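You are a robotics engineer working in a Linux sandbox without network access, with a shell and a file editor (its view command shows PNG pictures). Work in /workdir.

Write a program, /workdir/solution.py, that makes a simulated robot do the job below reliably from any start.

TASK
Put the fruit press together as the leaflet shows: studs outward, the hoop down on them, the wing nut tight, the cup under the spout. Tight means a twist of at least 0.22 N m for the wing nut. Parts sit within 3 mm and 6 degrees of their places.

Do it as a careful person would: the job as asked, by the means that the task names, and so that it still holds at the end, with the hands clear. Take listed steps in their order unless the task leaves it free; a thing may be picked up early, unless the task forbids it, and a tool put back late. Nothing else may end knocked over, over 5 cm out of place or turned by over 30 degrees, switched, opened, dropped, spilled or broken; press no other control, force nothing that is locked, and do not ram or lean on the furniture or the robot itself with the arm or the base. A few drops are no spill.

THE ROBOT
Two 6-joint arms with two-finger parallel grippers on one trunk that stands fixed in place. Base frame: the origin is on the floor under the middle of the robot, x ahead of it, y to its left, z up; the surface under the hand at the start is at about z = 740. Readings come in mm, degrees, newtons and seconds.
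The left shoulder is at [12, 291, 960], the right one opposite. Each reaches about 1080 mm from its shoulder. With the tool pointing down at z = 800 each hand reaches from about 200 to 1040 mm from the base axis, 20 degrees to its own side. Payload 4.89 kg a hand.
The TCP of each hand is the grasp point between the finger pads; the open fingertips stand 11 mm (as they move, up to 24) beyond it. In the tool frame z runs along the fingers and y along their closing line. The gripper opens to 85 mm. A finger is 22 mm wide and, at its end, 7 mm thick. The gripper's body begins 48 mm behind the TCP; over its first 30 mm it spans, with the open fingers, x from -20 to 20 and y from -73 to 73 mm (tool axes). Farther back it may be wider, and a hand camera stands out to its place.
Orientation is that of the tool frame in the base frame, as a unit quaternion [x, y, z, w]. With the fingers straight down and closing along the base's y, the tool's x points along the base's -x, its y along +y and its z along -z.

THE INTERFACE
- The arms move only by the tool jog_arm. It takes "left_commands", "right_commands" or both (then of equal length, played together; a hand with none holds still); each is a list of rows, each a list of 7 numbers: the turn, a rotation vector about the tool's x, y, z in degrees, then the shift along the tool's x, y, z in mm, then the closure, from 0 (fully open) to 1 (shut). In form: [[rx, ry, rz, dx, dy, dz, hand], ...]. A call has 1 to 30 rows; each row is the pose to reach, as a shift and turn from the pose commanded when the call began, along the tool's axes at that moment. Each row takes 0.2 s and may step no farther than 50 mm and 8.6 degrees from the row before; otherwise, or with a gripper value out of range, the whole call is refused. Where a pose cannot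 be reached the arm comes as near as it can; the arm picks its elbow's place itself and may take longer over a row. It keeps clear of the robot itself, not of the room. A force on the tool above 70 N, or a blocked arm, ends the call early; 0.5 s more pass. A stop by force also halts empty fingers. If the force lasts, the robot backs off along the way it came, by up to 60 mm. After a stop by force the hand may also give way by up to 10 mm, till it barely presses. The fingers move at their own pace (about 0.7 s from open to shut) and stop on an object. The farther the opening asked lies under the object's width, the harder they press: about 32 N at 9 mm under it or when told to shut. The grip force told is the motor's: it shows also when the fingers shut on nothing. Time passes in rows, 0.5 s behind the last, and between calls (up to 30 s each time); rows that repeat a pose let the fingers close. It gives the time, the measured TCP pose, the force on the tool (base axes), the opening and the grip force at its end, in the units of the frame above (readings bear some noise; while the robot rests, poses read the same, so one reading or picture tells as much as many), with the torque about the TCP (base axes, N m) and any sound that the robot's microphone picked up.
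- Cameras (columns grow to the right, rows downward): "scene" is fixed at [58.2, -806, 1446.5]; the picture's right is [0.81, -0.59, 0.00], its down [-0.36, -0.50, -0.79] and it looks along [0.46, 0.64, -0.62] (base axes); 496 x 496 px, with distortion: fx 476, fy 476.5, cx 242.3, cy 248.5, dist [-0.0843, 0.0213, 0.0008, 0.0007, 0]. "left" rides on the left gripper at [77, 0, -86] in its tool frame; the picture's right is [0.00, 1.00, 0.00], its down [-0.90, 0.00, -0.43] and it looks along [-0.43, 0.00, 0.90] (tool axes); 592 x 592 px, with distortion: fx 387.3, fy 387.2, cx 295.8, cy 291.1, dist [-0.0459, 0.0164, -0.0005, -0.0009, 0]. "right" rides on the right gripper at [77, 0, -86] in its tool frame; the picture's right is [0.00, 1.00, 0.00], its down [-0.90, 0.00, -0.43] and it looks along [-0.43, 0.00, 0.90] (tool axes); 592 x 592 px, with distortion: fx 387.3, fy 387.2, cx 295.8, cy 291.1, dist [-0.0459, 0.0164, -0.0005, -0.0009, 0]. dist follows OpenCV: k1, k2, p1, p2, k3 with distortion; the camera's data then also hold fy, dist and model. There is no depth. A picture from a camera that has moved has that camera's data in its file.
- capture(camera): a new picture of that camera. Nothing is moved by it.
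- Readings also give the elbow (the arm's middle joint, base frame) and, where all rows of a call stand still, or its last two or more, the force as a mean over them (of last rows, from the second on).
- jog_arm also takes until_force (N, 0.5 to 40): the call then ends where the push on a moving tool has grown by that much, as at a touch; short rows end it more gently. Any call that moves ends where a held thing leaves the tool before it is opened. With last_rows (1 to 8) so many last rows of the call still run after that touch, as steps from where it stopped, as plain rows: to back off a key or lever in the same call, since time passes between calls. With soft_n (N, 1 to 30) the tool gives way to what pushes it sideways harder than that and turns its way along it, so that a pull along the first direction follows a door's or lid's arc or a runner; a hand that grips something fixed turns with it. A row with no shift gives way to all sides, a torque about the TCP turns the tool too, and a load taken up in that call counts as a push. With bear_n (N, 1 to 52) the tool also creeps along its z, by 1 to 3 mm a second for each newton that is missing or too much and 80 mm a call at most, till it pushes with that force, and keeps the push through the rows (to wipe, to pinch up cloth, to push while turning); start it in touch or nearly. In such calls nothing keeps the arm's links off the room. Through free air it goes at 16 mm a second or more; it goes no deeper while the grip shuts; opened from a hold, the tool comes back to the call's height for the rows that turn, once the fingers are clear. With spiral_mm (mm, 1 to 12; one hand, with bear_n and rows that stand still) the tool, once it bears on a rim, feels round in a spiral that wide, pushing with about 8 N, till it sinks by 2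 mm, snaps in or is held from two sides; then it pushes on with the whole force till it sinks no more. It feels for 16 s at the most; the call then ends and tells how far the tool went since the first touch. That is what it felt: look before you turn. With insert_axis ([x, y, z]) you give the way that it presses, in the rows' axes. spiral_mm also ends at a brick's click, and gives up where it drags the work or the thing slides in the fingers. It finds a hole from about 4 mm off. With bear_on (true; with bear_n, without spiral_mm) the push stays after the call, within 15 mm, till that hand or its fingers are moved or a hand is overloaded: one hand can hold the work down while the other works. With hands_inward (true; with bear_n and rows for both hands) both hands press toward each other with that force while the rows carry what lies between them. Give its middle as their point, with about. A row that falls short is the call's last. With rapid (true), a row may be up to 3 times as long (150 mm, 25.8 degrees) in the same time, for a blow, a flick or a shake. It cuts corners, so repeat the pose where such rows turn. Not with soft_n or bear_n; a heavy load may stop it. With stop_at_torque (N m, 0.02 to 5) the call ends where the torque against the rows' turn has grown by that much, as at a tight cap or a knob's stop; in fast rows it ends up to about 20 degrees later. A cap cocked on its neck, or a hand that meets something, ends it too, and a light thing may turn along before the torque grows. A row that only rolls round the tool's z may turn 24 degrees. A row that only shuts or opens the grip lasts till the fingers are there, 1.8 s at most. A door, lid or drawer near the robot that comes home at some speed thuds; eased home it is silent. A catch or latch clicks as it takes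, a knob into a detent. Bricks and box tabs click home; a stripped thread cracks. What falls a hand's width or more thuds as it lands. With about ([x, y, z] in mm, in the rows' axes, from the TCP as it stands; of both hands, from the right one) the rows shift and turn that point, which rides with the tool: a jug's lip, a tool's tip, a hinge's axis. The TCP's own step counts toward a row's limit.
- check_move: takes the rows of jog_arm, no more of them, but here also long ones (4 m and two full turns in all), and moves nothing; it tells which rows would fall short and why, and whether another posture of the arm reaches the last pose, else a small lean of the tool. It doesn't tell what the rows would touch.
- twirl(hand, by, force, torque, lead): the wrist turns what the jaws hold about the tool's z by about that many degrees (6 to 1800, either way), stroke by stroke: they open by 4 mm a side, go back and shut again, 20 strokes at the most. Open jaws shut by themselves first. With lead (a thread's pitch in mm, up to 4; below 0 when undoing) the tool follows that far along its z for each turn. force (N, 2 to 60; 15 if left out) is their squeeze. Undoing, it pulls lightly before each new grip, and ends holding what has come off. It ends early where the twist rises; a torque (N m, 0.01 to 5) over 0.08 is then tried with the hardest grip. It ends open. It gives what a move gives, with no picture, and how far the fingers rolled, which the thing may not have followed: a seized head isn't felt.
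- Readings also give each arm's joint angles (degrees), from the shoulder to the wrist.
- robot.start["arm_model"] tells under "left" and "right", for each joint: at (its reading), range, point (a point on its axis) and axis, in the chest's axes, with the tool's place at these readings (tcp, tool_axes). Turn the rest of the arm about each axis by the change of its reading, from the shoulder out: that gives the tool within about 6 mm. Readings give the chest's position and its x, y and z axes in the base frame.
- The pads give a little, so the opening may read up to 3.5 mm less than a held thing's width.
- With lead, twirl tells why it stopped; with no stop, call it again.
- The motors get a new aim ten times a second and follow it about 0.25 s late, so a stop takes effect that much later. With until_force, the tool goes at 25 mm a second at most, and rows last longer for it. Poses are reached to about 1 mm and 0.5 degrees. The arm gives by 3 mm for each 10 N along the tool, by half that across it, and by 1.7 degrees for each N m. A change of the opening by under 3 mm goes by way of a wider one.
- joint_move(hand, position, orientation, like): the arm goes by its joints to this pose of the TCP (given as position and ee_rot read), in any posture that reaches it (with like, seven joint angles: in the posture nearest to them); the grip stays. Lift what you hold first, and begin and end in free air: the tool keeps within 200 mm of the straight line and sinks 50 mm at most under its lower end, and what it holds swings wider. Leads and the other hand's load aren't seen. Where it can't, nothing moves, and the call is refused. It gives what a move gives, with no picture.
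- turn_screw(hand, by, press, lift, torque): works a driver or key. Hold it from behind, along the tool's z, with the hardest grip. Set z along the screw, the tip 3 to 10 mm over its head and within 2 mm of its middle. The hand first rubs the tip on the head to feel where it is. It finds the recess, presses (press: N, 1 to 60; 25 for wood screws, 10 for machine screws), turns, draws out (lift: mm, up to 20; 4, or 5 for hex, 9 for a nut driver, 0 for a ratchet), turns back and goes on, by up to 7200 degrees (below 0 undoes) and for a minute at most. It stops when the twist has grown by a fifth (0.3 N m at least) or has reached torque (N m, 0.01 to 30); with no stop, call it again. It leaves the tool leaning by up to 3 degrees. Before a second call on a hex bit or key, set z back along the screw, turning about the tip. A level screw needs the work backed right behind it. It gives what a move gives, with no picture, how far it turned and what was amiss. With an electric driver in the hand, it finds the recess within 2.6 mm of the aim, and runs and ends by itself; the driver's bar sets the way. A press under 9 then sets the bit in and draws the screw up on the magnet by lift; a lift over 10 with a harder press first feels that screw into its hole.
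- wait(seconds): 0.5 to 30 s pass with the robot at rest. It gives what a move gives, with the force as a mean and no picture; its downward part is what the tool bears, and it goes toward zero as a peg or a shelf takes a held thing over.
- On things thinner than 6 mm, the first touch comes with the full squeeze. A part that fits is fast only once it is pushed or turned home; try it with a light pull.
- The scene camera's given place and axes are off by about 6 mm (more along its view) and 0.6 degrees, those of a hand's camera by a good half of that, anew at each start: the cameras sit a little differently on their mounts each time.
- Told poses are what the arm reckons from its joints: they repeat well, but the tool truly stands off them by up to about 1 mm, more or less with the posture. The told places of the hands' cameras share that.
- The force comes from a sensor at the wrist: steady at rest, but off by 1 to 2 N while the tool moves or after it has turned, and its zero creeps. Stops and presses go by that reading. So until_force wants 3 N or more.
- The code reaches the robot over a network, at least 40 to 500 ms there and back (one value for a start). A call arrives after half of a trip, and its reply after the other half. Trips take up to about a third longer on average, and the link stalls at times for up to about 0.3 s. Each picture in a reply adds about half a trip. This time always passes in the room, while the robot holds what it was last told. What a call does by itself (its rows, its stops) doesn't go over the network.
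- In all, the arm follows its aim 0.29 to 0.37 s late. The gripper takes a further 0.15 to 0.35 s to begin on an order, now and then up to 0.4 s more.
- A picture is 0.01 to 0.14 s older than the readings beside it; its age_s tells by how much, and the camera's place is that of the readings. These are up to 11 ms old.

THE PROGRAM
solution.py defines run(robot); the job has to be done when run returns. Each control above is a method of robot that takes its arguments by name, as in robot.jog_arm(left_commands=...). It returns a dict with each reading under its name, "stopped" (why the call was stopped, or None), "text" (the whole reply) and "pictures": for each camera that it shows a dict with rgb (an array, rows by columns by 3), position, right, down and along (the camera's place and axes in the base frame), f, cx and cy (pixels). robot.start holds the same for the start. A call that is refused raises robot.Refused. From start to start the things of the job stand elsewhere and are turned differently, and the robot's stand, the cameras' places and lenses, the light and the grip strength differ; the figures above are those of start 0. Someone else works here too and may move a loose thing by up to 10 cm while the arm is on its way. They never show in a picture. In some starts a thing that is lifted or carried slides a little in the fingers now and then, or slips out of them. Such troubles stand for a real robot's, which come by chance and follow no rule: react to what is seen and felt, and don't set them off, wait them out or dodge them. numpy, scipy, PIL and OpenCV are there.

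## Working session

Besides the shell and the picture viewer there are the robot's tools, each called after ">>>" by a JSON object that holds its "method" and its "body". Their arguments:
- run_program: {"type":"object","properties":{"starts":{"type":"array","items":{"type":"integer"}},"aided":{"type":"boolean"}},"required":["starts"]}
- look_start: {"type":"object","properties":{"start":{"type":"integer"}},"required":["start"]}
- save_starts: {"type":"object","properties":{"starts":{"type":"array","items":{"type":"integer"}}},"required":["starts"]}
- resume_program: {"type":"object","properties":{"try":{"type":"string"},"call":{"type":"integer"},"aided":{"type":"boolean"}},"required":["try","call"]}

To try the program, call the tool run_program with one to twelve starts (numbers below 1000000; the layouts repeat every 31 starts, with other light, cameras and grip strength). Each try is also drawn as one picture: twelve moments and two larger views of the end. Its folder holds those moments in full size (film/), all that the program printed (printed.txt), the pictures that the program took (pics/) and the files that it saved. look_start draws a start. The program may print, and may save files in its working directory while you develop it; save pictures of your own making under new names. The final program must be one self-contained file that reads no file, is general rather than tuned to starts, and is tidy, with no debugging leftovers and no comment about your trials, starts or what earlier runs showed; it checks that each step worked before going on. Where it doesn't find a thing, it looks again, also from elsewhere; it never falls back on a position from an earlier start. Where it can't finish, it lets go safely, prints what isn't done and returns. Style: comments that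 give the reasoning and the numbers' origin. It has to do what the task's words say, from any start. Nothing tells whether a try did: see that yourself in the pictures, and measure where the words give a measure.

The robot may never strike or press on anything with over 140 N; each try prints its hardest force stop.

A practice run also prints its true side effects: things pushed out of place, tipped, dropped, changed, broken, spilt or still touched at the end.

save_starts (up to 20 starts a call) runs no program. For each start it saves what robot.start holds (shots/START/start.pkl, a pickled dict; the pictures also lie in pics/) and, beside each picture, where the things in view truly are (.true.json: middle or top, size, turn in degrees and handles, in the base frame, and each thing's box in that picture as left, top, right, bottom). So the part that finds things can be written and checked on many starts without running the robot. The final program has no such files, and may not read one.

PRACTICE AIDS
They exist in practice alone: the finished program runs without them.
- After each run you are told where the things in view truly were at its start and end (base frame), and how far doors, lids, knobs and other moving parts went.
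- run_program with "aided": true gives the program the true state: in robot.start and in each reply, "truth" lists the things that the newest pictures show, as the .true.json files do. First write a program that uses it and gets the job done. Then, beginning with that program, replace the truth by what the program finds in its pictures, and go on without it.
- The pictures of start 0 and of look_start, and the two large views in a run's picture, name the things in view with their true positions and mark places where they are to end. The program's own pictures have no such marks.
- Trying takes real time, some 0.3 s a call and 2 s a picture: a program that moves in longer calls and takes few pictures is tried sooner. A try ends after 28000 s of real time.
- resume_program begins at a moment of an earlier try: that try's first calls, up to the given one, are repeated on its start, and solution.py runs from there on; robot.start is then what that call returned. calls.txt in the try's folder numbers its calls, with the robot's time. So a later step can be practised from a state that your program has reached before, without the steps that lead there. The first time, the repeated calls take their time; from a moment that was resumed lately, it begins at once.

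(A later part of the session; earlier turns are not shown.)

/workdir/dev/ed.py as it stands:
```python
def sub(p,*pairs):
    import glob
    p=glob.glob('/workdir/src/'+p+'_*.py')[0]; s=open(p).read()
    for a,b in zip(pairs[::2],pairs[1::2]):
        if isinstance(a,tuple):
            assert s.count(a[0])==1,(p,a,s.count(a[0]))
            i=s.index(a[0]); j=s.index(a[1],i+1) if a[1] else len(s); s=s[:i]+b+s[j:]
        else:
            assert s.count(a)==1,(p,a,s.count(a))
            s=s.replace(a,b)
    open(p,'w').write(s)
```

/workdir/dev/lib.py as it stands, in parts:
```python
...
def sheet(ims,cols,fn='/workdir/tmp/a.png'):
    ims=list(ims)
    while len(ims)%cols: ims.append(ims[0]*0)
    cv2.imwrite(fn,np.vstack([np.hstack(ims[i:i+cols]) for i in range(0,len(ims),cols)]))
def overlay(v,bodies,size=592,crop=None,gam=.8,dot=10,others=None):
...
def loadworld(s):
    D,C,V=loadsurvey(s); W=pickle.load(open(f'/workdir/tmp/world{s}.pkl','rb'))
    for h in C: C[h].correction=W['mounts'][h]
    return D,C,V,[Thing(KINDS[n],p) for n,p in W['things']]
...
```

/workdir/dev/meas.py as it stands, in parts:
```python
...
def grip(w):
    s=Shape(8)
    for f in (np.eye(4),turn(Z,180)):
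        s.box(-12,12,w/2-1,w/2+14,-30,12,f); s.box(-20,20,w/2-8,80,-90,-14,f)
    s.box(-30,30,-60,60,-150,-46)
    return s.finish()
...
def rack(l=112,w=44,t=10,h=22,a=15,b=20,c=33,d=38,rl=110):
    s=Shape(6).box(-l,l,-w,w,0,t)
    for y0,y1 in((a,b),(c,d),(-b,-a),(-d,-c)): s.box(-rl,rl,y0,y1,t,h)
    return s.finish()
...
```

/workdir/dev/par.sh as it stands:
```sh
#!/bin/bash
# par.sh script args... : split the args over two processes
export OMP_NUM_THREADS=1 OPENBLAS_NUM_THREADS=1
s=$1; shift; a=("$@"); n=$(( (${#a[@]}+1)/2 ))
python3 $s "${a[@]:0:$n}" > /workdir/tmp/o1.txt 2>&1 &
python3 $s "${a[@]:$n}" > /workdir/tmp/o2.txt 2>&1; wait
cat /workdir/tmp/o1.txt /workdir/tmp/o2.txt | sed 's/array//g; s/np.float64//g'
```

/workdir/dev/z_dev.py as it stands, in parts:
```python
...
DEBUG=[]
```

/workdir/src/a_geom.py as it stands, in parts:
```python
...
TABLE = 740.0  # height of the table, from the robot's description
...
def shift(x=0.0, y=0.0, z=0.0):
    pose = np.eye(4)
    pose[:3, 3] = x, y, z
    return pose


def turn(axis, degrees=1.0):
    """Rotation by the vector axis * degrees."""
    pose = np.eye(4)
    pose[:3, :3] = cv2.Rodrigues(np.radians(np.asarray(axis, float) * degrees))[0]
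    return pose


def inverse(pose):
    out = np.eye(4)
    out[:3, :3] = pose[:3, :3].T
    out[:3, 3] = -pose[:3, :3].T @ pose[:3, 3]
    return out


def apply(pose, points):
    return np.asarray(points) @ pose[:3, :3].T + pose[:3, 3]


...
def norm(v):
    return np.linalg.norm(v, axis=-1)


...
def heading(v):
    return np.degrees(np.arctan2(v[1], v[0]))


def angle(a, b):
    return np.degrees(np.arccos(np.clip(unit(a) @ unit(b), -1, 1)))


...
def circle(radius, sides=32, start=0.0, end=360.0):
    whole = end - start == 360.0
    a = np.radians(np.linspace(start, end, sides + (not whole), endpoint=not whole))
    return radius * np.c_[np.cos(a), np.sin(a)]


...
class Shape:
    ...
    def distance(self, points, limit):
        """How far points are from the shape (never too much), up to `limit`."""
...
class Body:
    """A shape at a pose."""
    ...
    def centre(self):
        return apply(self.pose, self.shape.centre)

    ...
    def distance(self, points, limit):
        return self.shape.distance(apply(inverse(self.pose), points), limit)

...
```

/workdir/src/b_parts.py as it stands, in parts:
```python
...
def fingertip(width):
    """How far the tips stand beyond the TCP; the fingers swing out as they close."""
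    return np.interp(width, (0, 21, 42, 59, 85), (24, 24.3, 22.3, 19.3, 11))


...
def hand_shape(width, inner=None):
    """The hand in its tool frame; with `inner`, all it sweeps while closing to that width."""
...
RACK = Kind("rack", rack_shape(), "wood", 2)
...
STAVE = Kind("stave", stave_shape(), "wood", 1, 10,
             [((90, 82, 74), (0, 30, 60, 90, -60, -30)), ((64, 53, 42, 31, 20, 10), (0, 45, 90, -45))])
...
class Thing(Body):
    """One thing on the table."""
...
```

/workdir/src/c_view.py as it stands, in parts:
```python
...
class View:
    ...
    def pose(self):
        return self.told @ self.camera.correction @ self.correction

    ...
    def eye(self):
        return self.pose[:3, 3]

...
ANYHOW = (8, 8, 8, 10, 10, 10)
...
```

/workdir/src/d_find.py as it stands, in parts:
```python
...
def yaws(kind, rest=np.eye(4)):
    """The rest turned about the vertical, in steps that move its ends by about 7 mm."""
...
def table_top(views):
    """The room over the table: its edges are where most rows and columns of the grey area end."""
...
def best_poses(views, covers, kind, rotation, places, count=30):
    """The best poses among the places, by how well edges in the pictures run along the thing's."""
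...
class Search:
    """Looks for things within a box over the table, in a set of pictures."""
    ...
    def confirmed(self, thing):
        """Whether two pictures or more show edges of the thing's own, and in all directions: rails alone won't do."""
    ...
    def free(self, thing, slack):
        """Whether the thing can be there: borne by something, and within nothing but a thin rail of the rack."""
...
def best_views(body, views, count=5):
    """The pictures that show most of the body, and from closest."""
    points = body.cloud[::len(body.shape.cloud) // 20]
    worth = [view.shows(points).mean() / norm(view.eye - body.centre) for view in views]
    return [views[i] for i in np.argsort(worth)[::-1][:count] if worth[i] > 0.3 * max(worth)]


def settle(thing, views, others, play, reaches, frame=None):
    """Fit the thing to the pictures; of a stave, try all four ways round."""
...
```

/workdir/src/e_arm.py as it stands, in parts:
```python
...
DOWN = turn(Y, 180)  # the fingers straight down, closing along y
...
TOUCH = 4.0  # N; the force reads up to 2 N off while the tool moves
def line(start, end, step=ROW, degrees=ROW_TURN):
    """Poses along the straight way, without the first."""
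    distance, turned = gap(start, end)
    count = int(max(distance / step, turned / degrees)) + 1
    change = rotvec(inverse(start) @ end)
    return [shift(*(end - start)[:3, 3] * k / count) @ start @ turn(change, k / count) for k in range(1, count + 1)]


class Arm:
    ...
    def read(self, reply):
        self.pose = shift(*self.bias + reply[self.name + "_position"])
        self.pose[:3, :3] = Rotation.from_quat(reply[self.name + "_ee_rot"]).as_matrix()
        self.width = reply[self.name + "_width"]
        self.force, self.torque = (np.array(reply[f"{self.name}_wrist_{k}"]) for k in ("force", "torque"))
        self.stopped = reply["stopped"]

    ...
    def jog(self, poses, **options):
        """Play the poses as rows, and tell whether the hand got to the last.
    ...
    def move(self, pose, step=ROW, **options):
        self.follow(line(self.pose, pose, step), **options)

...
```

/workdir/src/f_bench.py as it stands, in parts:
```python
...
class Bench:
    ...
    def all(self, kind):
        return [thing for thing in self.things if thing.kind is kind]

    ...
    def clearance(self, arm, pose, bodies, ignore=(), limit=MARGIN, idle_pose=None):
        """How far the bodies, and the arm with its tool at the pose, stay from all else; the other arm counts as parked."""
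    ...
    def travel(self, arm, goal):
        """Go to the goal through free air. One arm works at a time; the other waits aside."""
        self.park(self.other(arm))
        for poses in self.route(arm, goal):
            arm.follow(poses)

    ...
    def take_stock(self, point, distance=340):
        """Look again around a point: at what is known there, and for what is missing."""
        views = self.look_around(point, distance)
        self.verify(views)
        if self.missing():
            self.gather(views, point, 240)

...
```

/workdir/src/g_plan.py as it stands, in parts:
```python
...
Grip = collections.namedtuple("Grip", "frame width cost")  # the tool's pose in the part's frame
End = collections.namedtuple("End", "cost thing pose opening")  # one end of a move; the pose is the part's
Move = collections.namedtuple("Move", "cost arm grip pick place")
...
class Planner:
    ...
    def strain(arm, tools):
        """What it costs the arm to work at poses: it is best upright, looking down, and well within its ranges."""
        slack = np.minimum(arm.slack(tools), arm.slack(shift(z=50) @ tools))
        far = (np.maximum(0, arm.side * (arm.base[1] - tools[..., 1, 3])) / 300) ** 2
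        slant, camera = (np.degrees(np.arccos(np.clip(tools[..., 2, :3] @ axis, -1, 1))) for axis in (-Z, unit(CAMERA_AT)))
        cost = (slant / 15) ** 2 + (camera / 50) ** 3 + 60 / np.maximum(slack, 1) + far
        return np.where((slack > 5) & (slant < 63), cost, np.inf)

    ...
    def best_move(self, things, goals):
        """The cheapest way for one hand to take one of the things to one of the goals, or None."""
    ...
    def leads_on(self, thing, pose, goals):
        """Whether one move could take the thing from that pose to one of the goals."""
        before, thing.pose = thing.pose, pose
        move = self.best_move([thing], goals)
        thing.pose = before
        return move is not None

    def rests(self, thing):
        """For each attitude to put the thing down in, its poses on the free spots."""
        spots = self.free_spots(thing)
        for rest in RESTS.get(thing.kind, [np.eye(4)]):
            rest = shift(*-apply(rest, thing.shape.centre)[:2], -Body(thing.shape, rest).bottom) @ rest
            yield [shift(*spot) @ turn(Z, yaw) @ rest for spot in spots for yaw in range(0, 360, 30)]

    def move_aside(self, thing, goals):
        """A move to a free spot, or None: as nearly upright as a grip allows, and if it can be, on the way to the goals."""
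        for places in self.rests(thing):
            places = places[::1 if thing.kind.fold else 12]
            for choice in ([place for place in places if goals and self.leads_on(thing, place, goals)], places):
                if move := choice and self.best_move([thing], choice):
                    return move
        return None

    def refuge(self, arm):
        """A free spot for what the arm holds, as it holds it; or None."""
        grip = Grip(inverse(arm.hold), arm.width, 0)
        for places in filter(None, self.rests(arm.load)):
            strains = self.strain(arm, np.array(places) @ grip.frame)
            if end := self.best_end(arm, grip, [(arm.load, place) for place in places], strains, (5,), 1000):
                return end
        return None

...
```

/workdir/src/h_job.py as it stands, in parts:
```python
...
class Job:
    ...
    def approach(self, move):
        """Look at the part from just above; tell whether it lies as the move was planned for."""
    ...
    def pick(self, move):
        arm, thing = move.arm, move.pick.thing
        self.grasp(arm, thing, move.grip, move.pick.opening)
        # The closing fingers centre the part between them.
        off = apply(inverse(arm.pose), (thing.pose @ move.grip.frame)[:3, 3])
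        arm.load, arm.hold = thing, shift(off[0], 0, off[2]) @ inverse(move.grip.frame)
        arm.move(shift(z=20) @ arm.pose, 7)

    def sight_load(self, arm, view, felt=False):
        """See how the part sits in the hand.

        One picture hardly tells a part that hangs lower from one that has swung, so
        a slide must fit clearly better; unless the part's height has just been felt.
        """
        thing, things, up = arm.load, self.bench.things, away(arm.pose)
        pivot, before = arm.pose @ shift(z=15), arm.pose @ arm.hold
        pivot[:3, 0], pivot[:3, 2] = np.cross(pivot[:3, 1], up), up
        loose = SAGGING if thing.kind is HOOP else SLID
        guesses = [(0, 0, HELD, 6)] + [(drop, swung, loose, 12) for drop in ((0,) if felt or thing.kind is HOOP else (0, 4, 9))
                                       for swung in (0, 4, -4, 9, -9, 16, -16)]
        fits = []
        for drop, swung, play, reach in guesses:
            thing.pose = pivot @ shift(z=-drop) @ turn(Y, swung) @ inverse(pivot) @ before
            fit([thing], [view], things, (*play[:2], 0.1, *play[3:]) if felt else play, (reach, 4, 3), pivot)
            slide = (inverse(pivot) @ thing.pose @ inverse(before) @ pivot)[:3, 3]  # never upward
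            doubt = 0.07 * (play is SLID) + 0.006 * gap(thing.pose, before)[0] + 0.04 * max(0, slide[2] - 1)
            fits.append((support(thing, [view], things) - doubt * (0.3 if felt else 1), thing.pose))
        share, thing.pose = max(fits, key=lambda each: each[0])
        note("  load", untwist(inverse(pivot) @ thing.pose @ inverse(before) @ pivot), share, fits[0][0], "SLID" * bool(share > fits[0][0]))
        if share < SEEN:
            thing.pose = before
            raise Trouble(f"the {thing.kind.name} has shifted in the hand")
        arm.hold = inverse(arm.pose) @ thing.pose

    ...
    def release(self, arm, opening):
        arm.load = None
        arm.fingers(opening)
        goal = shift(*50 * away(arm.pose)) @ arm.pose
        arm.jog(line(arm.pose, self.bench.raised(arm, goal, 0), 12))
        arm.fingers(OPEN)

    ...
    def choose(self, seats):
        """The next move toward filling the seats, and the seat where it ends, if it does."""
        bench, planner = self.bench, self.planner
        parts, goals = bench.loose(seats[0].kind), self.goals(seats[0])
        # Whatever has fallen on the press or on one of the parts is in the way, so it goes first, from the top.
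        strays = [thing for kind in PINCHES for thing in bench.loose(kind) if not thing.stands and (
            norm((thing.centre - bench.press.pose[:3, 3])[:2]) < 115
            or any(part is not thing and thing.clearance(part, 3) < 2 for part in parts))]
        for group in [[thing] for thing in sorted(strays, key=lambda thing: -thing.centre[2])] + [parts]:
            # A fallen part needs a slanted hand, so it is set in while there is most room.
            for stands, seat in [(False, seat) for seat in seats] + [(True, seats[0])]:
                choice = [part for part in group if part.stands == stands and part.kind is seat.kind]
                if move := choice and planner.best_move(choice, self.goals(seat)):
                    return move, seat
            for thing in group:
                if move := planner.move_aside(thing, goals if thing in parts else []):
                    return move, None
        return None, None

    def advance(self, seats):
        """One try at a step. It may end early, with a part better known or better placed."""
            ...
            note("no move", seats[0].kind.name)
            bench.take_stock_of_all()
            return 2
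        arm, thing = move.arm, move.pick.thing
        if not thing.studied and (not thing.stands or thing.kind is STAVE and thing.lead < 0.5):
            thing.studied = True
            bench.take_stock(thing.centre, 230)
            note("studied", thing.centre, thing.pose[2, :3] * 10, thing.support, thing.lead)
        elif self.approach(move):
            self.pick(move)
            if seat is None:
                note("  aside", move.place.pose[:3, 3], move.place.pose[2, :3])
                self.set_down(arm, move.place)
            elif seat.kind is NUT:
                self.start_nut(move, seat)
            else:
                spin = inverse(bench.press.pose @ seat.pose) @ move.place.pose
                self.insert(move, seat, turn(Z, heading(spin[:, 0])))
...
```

```bash
cd /workdir; cat runs/021_start{8,28}/notes.txt | cut -c1-60 | tr '\n' ';'; python - <<'E'
exec(open('dev/ed.py').read())
sub('g','''    def refuge(''','''    def drag(self, thing):
        """A move that draws a lying thing to where it can be picked, with the shut fingers on its top; or None."""
        bench, start, cloud = self.bench, thing.pose, thing.cloud
        if thing.colour != "wood" or thing.bottom > TABLE + 4 or cloud[:, 2].max() > TABLE + 40:
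            return None
        top = shift(*thing.centre[:2], cloud[norm((cloud - thing.centre)[:, :2]) < 12, 2].max())
        tools = np.array([top @ turn(Z, yaw) @ turn(X, tilt) @ DOWN @ shift(z=-fingertip(0))
                          for yaw in range(0, 360, 20) for tilt in (0, 20, -20, 40, -40)])
        others = [other for other in bench.things if other is not thing]

        def gaps(way):
            return np.array([Body(thing.shape, way @ start).clearance(other, 30) for other in others])

        ways, least = [], np.minimum(gaps(np.eye(4)) - 1, 2)
        for direction in circle(1, 16):
            steps = (shift(*length * direction) for length in range(10, 90, 10))
            steps = list(itertools.takewhile(lambda step: np.all(gaps(step) > least), steps))
            ways += [np.array([np.eye(4)] + steps[:count]) for count in range(2, len(steps) + 1, 2)]
        for way in sorted(ways, key=lambda way: len(way) - gaps(way[-1]).min())[:12]:
            end = way[-1] @ start
            if bench.table.distance(apply(way[-1], cloud), 1).max() < 0.5 and self.leads_on(thing, end, [end]):
                options = [(self.strain(arm, way @ tool).max(), arm, tool) for arm in bench.arms for tool in tools]
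                for cost, arm, tool in sorted(options, key=lambda each: each[0]):
                    if cost < np.inf and all(bench.clearance(arm, pose, [Body(hand_shape(0), pose)], [thing], 4) > 3 for pose in way @ tool):
                        return Move(cost, arm, Grip(inverse(start) @ tool, 0, 0), End(0, thing, start, 0), End(0, thing, end, 0))
        return None

    def refuge(''',
'''        for places in self.rests(thing):
            places = places[::1''','''        for places in self.rests(thing) if self.best_move([thing], [thing.pose]) else ():
            places = places[::1''')
sub('h','''                    return move, None
        return None, None''','''                    return move, None
            if move := next(filter(None, map(planner.drag, group)), None):
                return move, None
        return None, None''',
'''        elif self.approach(move):
''','''        elif move.grip.width == 0:
            self.drag(move)
        elif self.approach(move):
''',
'''    def sight_load(''','''    def drag(self, move):
        """Draw a lying part along under the shut fingertips: they grip it better than the table does."""
        arm, thing = move.arm, move.pick.thing
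        tool, self.focus = thing.pose @ move.grip.frame, thing.centre
        arm.opening = 0
        self.bench.travel(arm, shift(z=50) @ tool)
        arm.move(shift(z=10) @ tool, 10)
        if not arm.jog(line(arm.pose, shift(z=-5) @ tool, 1.3), until_force=TOUCH):
            arm.move(shift(z=-1) @ arm.pose)  # about 8 N in all
            arm.jog(line(arm.pose, move.place.pose @ inverse(move.pick.pose) @ arm.pose, 4), until_force=20)
        thing.pose = move.place.pose
        self.release(arm, 0)
        self.bench.take_stock(thing.centre, 230)

    def sight_load(''')
E
timeout 550 dev/par.sh tmp/pl.py 8 27 28 | cut -c1-110 | sed 's/  */ /g' | grep -vE "^ (stave|half|notch|plain|pressu)"
```

```text
1 snap t=0;1 8 [856.5 400.2 749.9] 18.00;7 touch [0.1 0.4 0.6] [-0.7 -1.4 -1.9];8 press [-0.8 -1.4 0.1];9 drag [-0.7 -3.5 1];10 drag [-0.6 -4 2.6];11 drag [0 -3.4 3.2];15 8 [762.9 378.7 755.4] 18.00;20 touch [0.3 -0.2 0.1] [-0.2 -0.2 -0.7];21 press [-0.9 -0.2 1.3];22 drag [-0.6 -2 2.8];23 drag [-1.3 -2.8 5.4];24 drag [-0.6 -3 5.1];28 END real 45 cpu 0 clock 55;1 snap t=0;1 28 [722.3 381.8 772] -3.88;7 touch [-0.2 -0.4 0.1] [0.1 0.4 -0.9];8 press [0 0.8 0.8];9 drag [1.6 1.5 3.1];10 drag [2.1 1.7 3.9];11 drag [1.8 2 5.4];15 28 [745.5 365.9 774.2] 8.91;20 touch [-0.4 -0.4 -4.8] [-0.8 -1.8 3.3];21 press [-0.8 -1.6 3.4];22 drag [-0.5 -1.5 3.1];23 drag [-0.6 -1.2 3];24 drag [-0.7 -1.3 2.9];28 END real 38 cpu 0 clock 50;start 8
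 ASIDE FALLEN stave l c32 31.4 [ 0. -2. 80.] tilt 0 0 open 51 39 h 226 t 1.8 0.2
 FALLEN stave l c57 31.4 [ 0. 5. 49.] tilt 45 45 open 51 39 h 266 t 1.6 0.5
 ASIDE FALLEN stave l c1 0 [-0. -6. 50.] tilt 0 0 open 0 0 h 101 t 29.2 0.1
 ASIDE FALLEN stave l c61 31.4 [ 0. 0. 18.] tilt 23 60 open 51 39 h 288 t 2.6 0.2
 hoop l c62 3 [-8. 89. 10.] tilt 45 45 open 23 11 h 230 t 0.8 0.1
 NONE wing nut 0 0.0
 cup l c31 56 [ 0. 0. 15.] tilt 15 15 open 76 64 h 234 t 2.2 0.2
start 27
 ASIDE FALLEN stave l c2 0 [ 0. -6. 50.] tilt 0 0 open 0 0 h 100 t 37.5 0.0
 ASIDE FALLEN stave l c51 31.4 [ 0. 0. 18.] tilt 23 60 open 51 39 h 88 t 1.5 0.2
 hoop l c62 3 [-8. 89. 10.] tilt 45 45 open 23 11 h 230 t 0.8 0.1
 wing nu l c31 24.6 [0. 0. 4.] tilt 0 0 open 45 33 h 225 t 0.6 0.4
 cup l c32 56 [ 0. 0. 15.] tilt 15 15 open 76 64 h 134 t 4.1 0.4
start 28
 ASIDE FALLEN stave l c4 0 [16. 3. 49.] tilt 20 20 open 0 0 h 95 t 0.8 0.0
 FALLEN stave l c72 9.8 [ 0. 0. 86.] tilt 52 45 open 19 18 h 313 t 0.3 0.5
 ASIDE FALLEN stave l c42 9.8 [ 0. 0. 72.] tilt 45 45 open 30 18 h 194 t 1.1 0.1
 hoop l c64 3 [ 8. 89. 10.] tilt 45 45 open 23 11 h 230 t 0.6 0.2
 wing nu r c27 24.6 [0. 0. 4.] tilt 15 15 open 45 33 h 227 t 0.4 0.8
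 cup r c30 56 [ 0. 0. 15.] tilt 15 15 open 76 64 h 134 t 2.1 0.2
```

```bash
cd /workdir; cat tmp/d3.py; for s in 93 94 99 100 105 109 111 119; do grep -h gather runs/019_start$s/notes.txt | sed 's/array//g; s/  */ /g' | cut -c1-220 | head -4; done
```

```text
exec(open('/workdir/dev/lib.py').read())
import json,resource
note=lambda *a:None
class Done(Exception): pass
for r in sys.argv[1:]:
    t0=time.time(); DEBUG[:]=[]
    if '_' in r:
        s=int(r.split('start')[1]); L=readlog(r); job=Job(Replay(r,0)); b=job.bench
        ns=[n for n in range(4,min(len(L),75)) if L[n][0]=='capture'][:18]
        def look_at(*a):
            if not ns: raise Done
            return viewat(r,ns.pop(0),job)
        b.look_at=look_at
        try: b.explore()
        except Done: pass
    else:
        s=int(r); D,C,V,W=loadworld(s)
        class R: start=D['start']
        job=Job(R()); b=job.bench; b.press=W[0]; b.things=[t for t in W if t.kind in(PRESS,LEAFLET)]; b.table=table_top(V); b.gather(V,b.press.pose[:3,3],900)
    acc=[(w,t) for t,w,k in DEBUG if t in b.things and t.kind not in (LEAFLET,RACK)]; rej=[(w,t) for t,w,k in DEBUG if t not in b.things]
    f=lambda e:'%s %.2f/%.2f'%(e[1].kind.name[:5],e[0],e[1].support)
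    print(r,'missing',[(k.name,c) for k,c in b.missing()],'leaflet',len(b.all(LEAFLET)),'low',[f(e) for e in sorted(acc,key=lambda e:e[0])[:2]],'rej',[f(e)+str(e[1].centre.round()) for e in sorted(rej,key=lambda e:-e[0])[:1]],
      'fallen',[(t.centre.round(),round(float(t.support),2)) for t in b.things if t.kind in PINCHES and not t.stands],'%ds %dMB'%(time.time()-t0,resource.getrusage(0).ru_maxrss/1000),flush=True)
43 gather [] missing [('stave', 1)]
70 gather [('stave', ([413., 272., 799.]), ([-0., -0., 1.]), 0.69)] missing []
659 gather [('cup', ([ 499., -342., 757.]), ([-0., -0., 1.]), 0.62)] missing []
43 gather [('notched block', ([ 904., -529., 757.]), ([ 0.1, -0. , -1. ]), 0.67)] missing []
139 gather [('notched block', ([ 808., -450., 793.]), ([0., 1., 0.]), 0.64)] missing []
507 gather [('plain block', ([ 778., -412., 757.]), ([-0., 0., 1.]), 0.82)] missing []
62 gather [] missing []
42 gather [('stave', ([735., 441., 752.]), ([-0.1, -1. , 0.2]), 0.77)] missing []
665 gather [('cup', ([698., -52., 757.]), ([ 0., -0., 1.]), 0.65)] missing []
42 gather [('stave', ([477., 459., 747.]), ([-0. , -1. , 0.1]), 0.76)] missing []
99 gather [('notched block', ([475., -52., 751.]), ([ 1., -0., 0.]), 0.74)] missing []
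198 gather [('plain block', ([782., -84., 757.]), ([ 0., -0., 1.]), 0.68)] missing []
1540 gather [('cup', ([510., 432., 757.]), ([-0., -0., 1.]), 0.59)] missing []
43 gather [] missing []
42 gather [] missing []
621 gather [('cup', ([503., 64., 775.]), ([-0. , -0.1, 1. ]), 0.68)] missing []
652 gather [('cup', ([512., 443., 757.]), ([ 0., -0., 1.]), 0.61)] missing []
42 gather [('stave', ([316., 164., 751.]), ([ 0. , -1. , 0.2]), 0.8)] missing []
```

```bash
cd /workdir; cat > tmp/t.py <<'E'
exec(open('/workdir/dev/lib.py').read())
import json
D,C,V,W=loadworld(19)
T={}
for f in glob.glob('shots/19/pics/*.true.json')+glob.glob('shots/19/*.true.json'):
    j=json.load(open(f)); j=j['things'] if isinstance(j,dict) else j
    for t in j:
        if 'stave' in t['name']: T[tuple(t['middle'])]=t
c=[np.array(m) for m in T if min(norm(w.centre-m) for w in W)>8][0]; print(c,T[tuple(c)])
B=Body(STAVE.shape,shift(*c-49*Z))
sheet([overlay(v,[t for t in W if t.kind is RACK],400,(*c,90),others=W) for v in best_views(B,V,4)],4)
E
python tmp/t.py
```

```text
Traceback (most recent call last):
  File "/workdir/tmp/t.py", line 8, in <module>
    if 'stave' in t['name']: T[tuple(t['middle'])]=t
                                     ~^^^^^^^^^^
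KeyError: 'middle'
```

View /workdir/tmp/a.png

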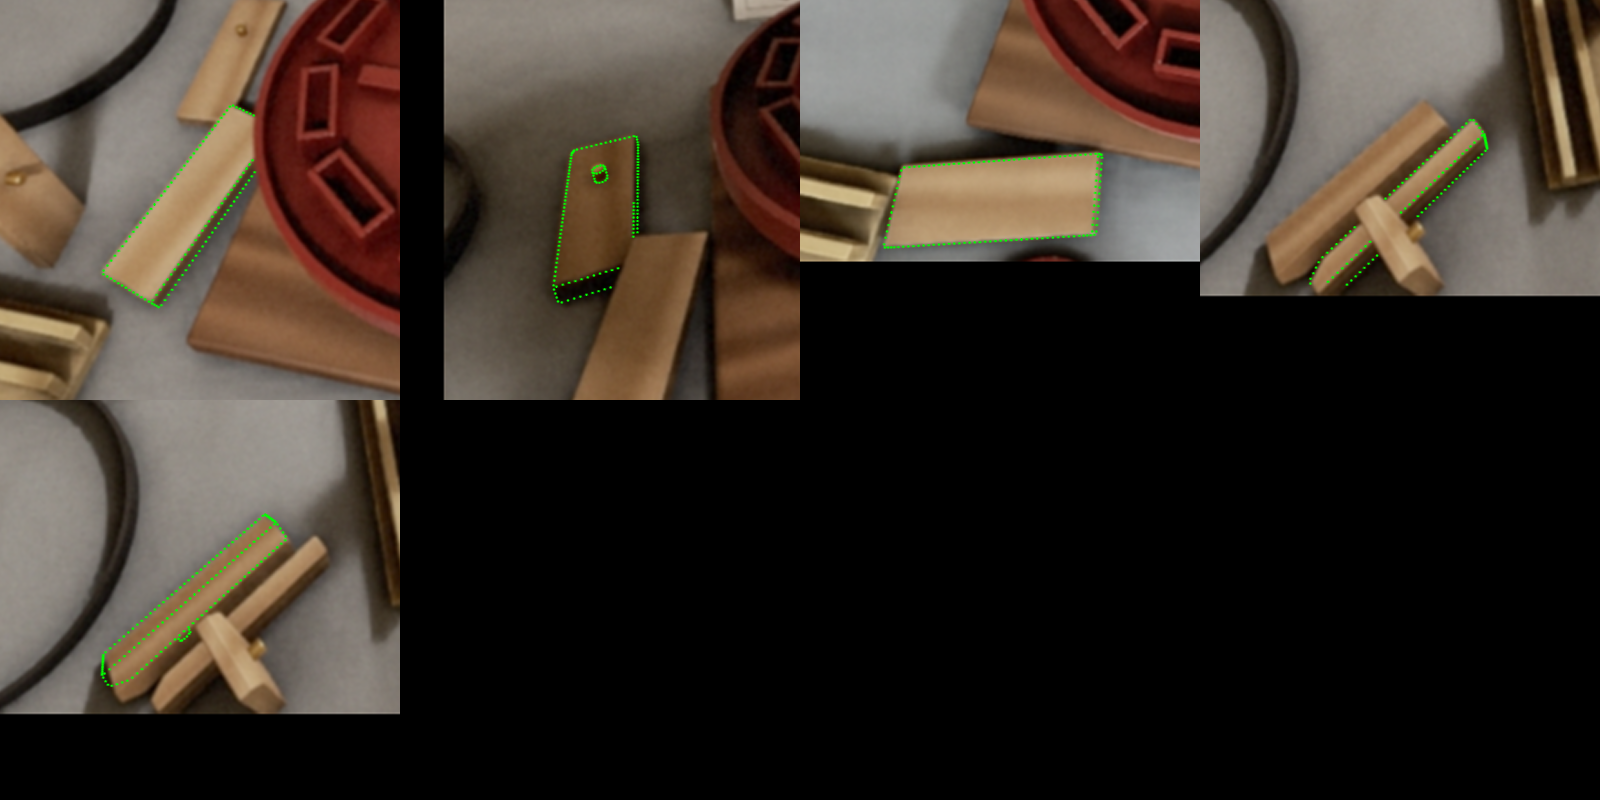

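```bash
cd /workdir; python - <<'E'
s=open('tmp/t.py').read().replace("t['middle']","[v for k,v in t.items() if isinstance(v,list) and len(v)==3][0]")
open('tmp/t.py','w').write(s)
E
python tmp/t.py && echo ok
```

```text
[558. 364. 766.] {'name': 'basket stave', 'centre': [558.0, 364.0, 766.0], 'size': [32.0, 16.0, 98.0], 'yaw': 0.0, 'tilt': 90, 'foot_top_z': [750.0, 783.0], 'box': [278, 185, 374, 212]}
ok
```

View /workdir/tmp/a.png

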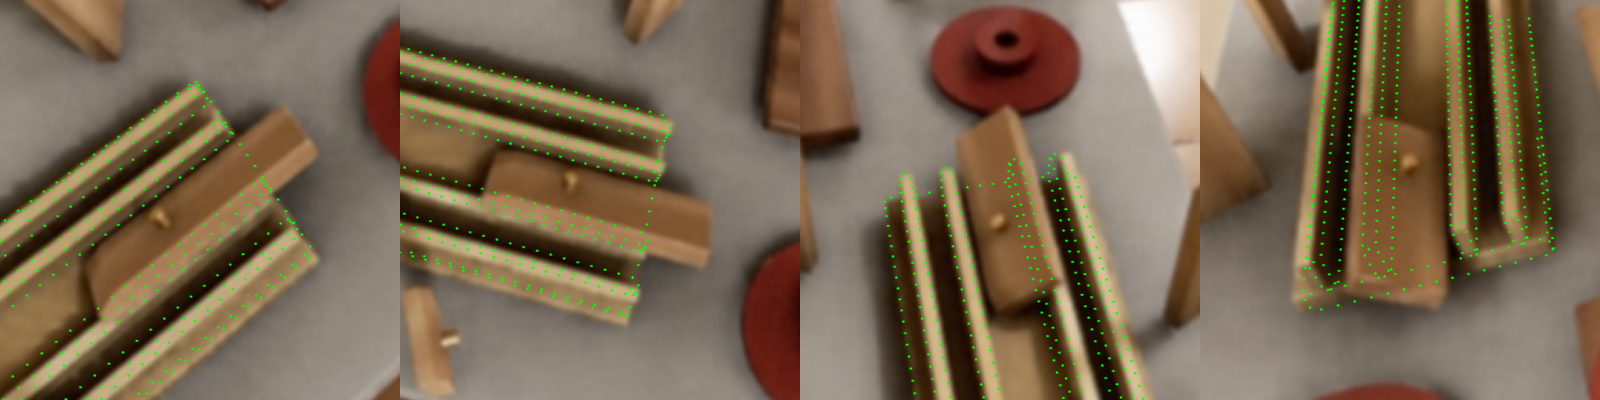

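```bash
cd /workdir; cat > tmp/t.py <<'E'
exec(open('/workdir/dev/lib.py').read())
D,C,V,W=loadworld(19); c=np.array([558,364,766.]); rack=[t for t in W if t.kind is RACK][0]; y0=heading(rack.pose[:,0])
R=[]
for yaw in (y0+90,y0-90):
  for sp in (40,60,-40,-60):
    t=Thing(STAVE,shift(*c)@turn(Z,yaw)@turn(X,90)@turn(Z,sp)@shift(*-STAVE.shape.centre)); settle(t,V,W,ANYHOW,(7,3)); R.append(t)
t=max(R,key=lambda t:t.support); print([round(float(t.support),2) for t in R],t.centre,t.pose[2],t.bottom,t.clearance(rack,5))
pickle.dump(t.pose,open('tmp/st19.pkl','wb'))
S=Search(V,W,c-(150,150,24),c+(150,150,170),table_top(V))
print('free',S.free(t,3),'conf',S.confirmed(t),DEBUG[-1][1:])
t0=time.time()
tilts,spins=STAVE.tumbles[0]; rots=[r for a in tilts for s in spins for r in yaws(STAVE,turn(X,a)@turn(Z,s))]
rk=sorted([e for r in rots for e in best_poses(V,S.covers,STAVE,r,np.vstack([S.places(STAVE,r,l) for l in (740,750)]))],key=lambda e:-e[0]); print(len(rk),time.time()-t0)
def near(p): return norm(apply(p,49*Z)-apply(t.pose,49*Z)),min(angle(p[:3,2],t.pose[:3,2]),angle(-p[:3,2],t.pose[:3,2])),min(angle(p[:3,1],t.pose[:3,1]),angle(-p[:3,1],t.pose[:3,1]))
n=0
for i,(s,p) in enumerate(rk):
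    d=near(p)
    if i<4 or (d[0]<8 and d[1]<10 and d[2]<25 and (n:=n+1)<5):
        q=Thing(STAVE,p); f=S.free(q,5); settle(q,V,W,ANYHOW,(7,3)); print(i,round(s,2),np.round(d),f,q.support,np.round(near(q.pose)))
E
python tmp/t.py
```

```text
[0.72, 0.73, 0.46, 0.43, 0.46, 0.42, 0.73, 0.73] [558.18 365.34 766.06] [  0.63   0.77   0.   763.38] 749.6369977002008 -2.130039508103421
free True conf True (np.float64(0.6670025310881906), np.int64(5))
6885 6.739098310470581
0 0.65 [109.   8.  21.] True 0.681069625331437 [105.   2.  35.]
1 0.65 [76.  0. 21.] True 0.6392969194418208 [79.  0. 44.]
2 0.64 [110.   0.  21.] True 0.6388534104143345 [106.   2.  24.]
3 0.63 [98.  8. 21.] True 0.5593716881827898 [100.   1.  30.]
159 0.49 [2. 0. 9.] True 0.725254241282089 [0. 0. 0.]
320 0.44 [ 3.  0. 21.] True 0.4773236160888201 [ 6.  2. 19.]
322 0.44 [3. 0. 9.] True 0.7258722805822556 [0. 0. 0.]
424 0.41 [ 3.  8. 22.] True 0.5029757463722538 [ 5.  1. 20.]
```

```bash
cd /workdir; ls; wc -l src/*.py; cat dev/build.sh; nproc; free -g
```

```text
__pycache__
dev
pics
runs
shots
solution.py
src
start0
tmp
   279 src/a_geom.py
   161 src/b_parts.py
   265 src/c_view.py
   296 src/d_find.py
   132 src/e_arm.py
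   248 src/f_bench.py
   203 src/g_plan.py
   448 src/h_job.py
  2032 total
#!/bin/bash
# dev build: src + recorder (+ experiment file)
cd /workdir; { for f in src/[a-z]_*.py; do cat $f; echo; echo; done; cat dev/z_dev.py; [ -n "$1" ] && cat "$@"; } > solution.py; python -m py_compile solution.py && python -m pyflakes solution.py 2>/dev/null | head
2
               total        used        free      shared  buff/cache   available
Mem:               3           0           3           0           0           3
Swap:              0           0           0
```

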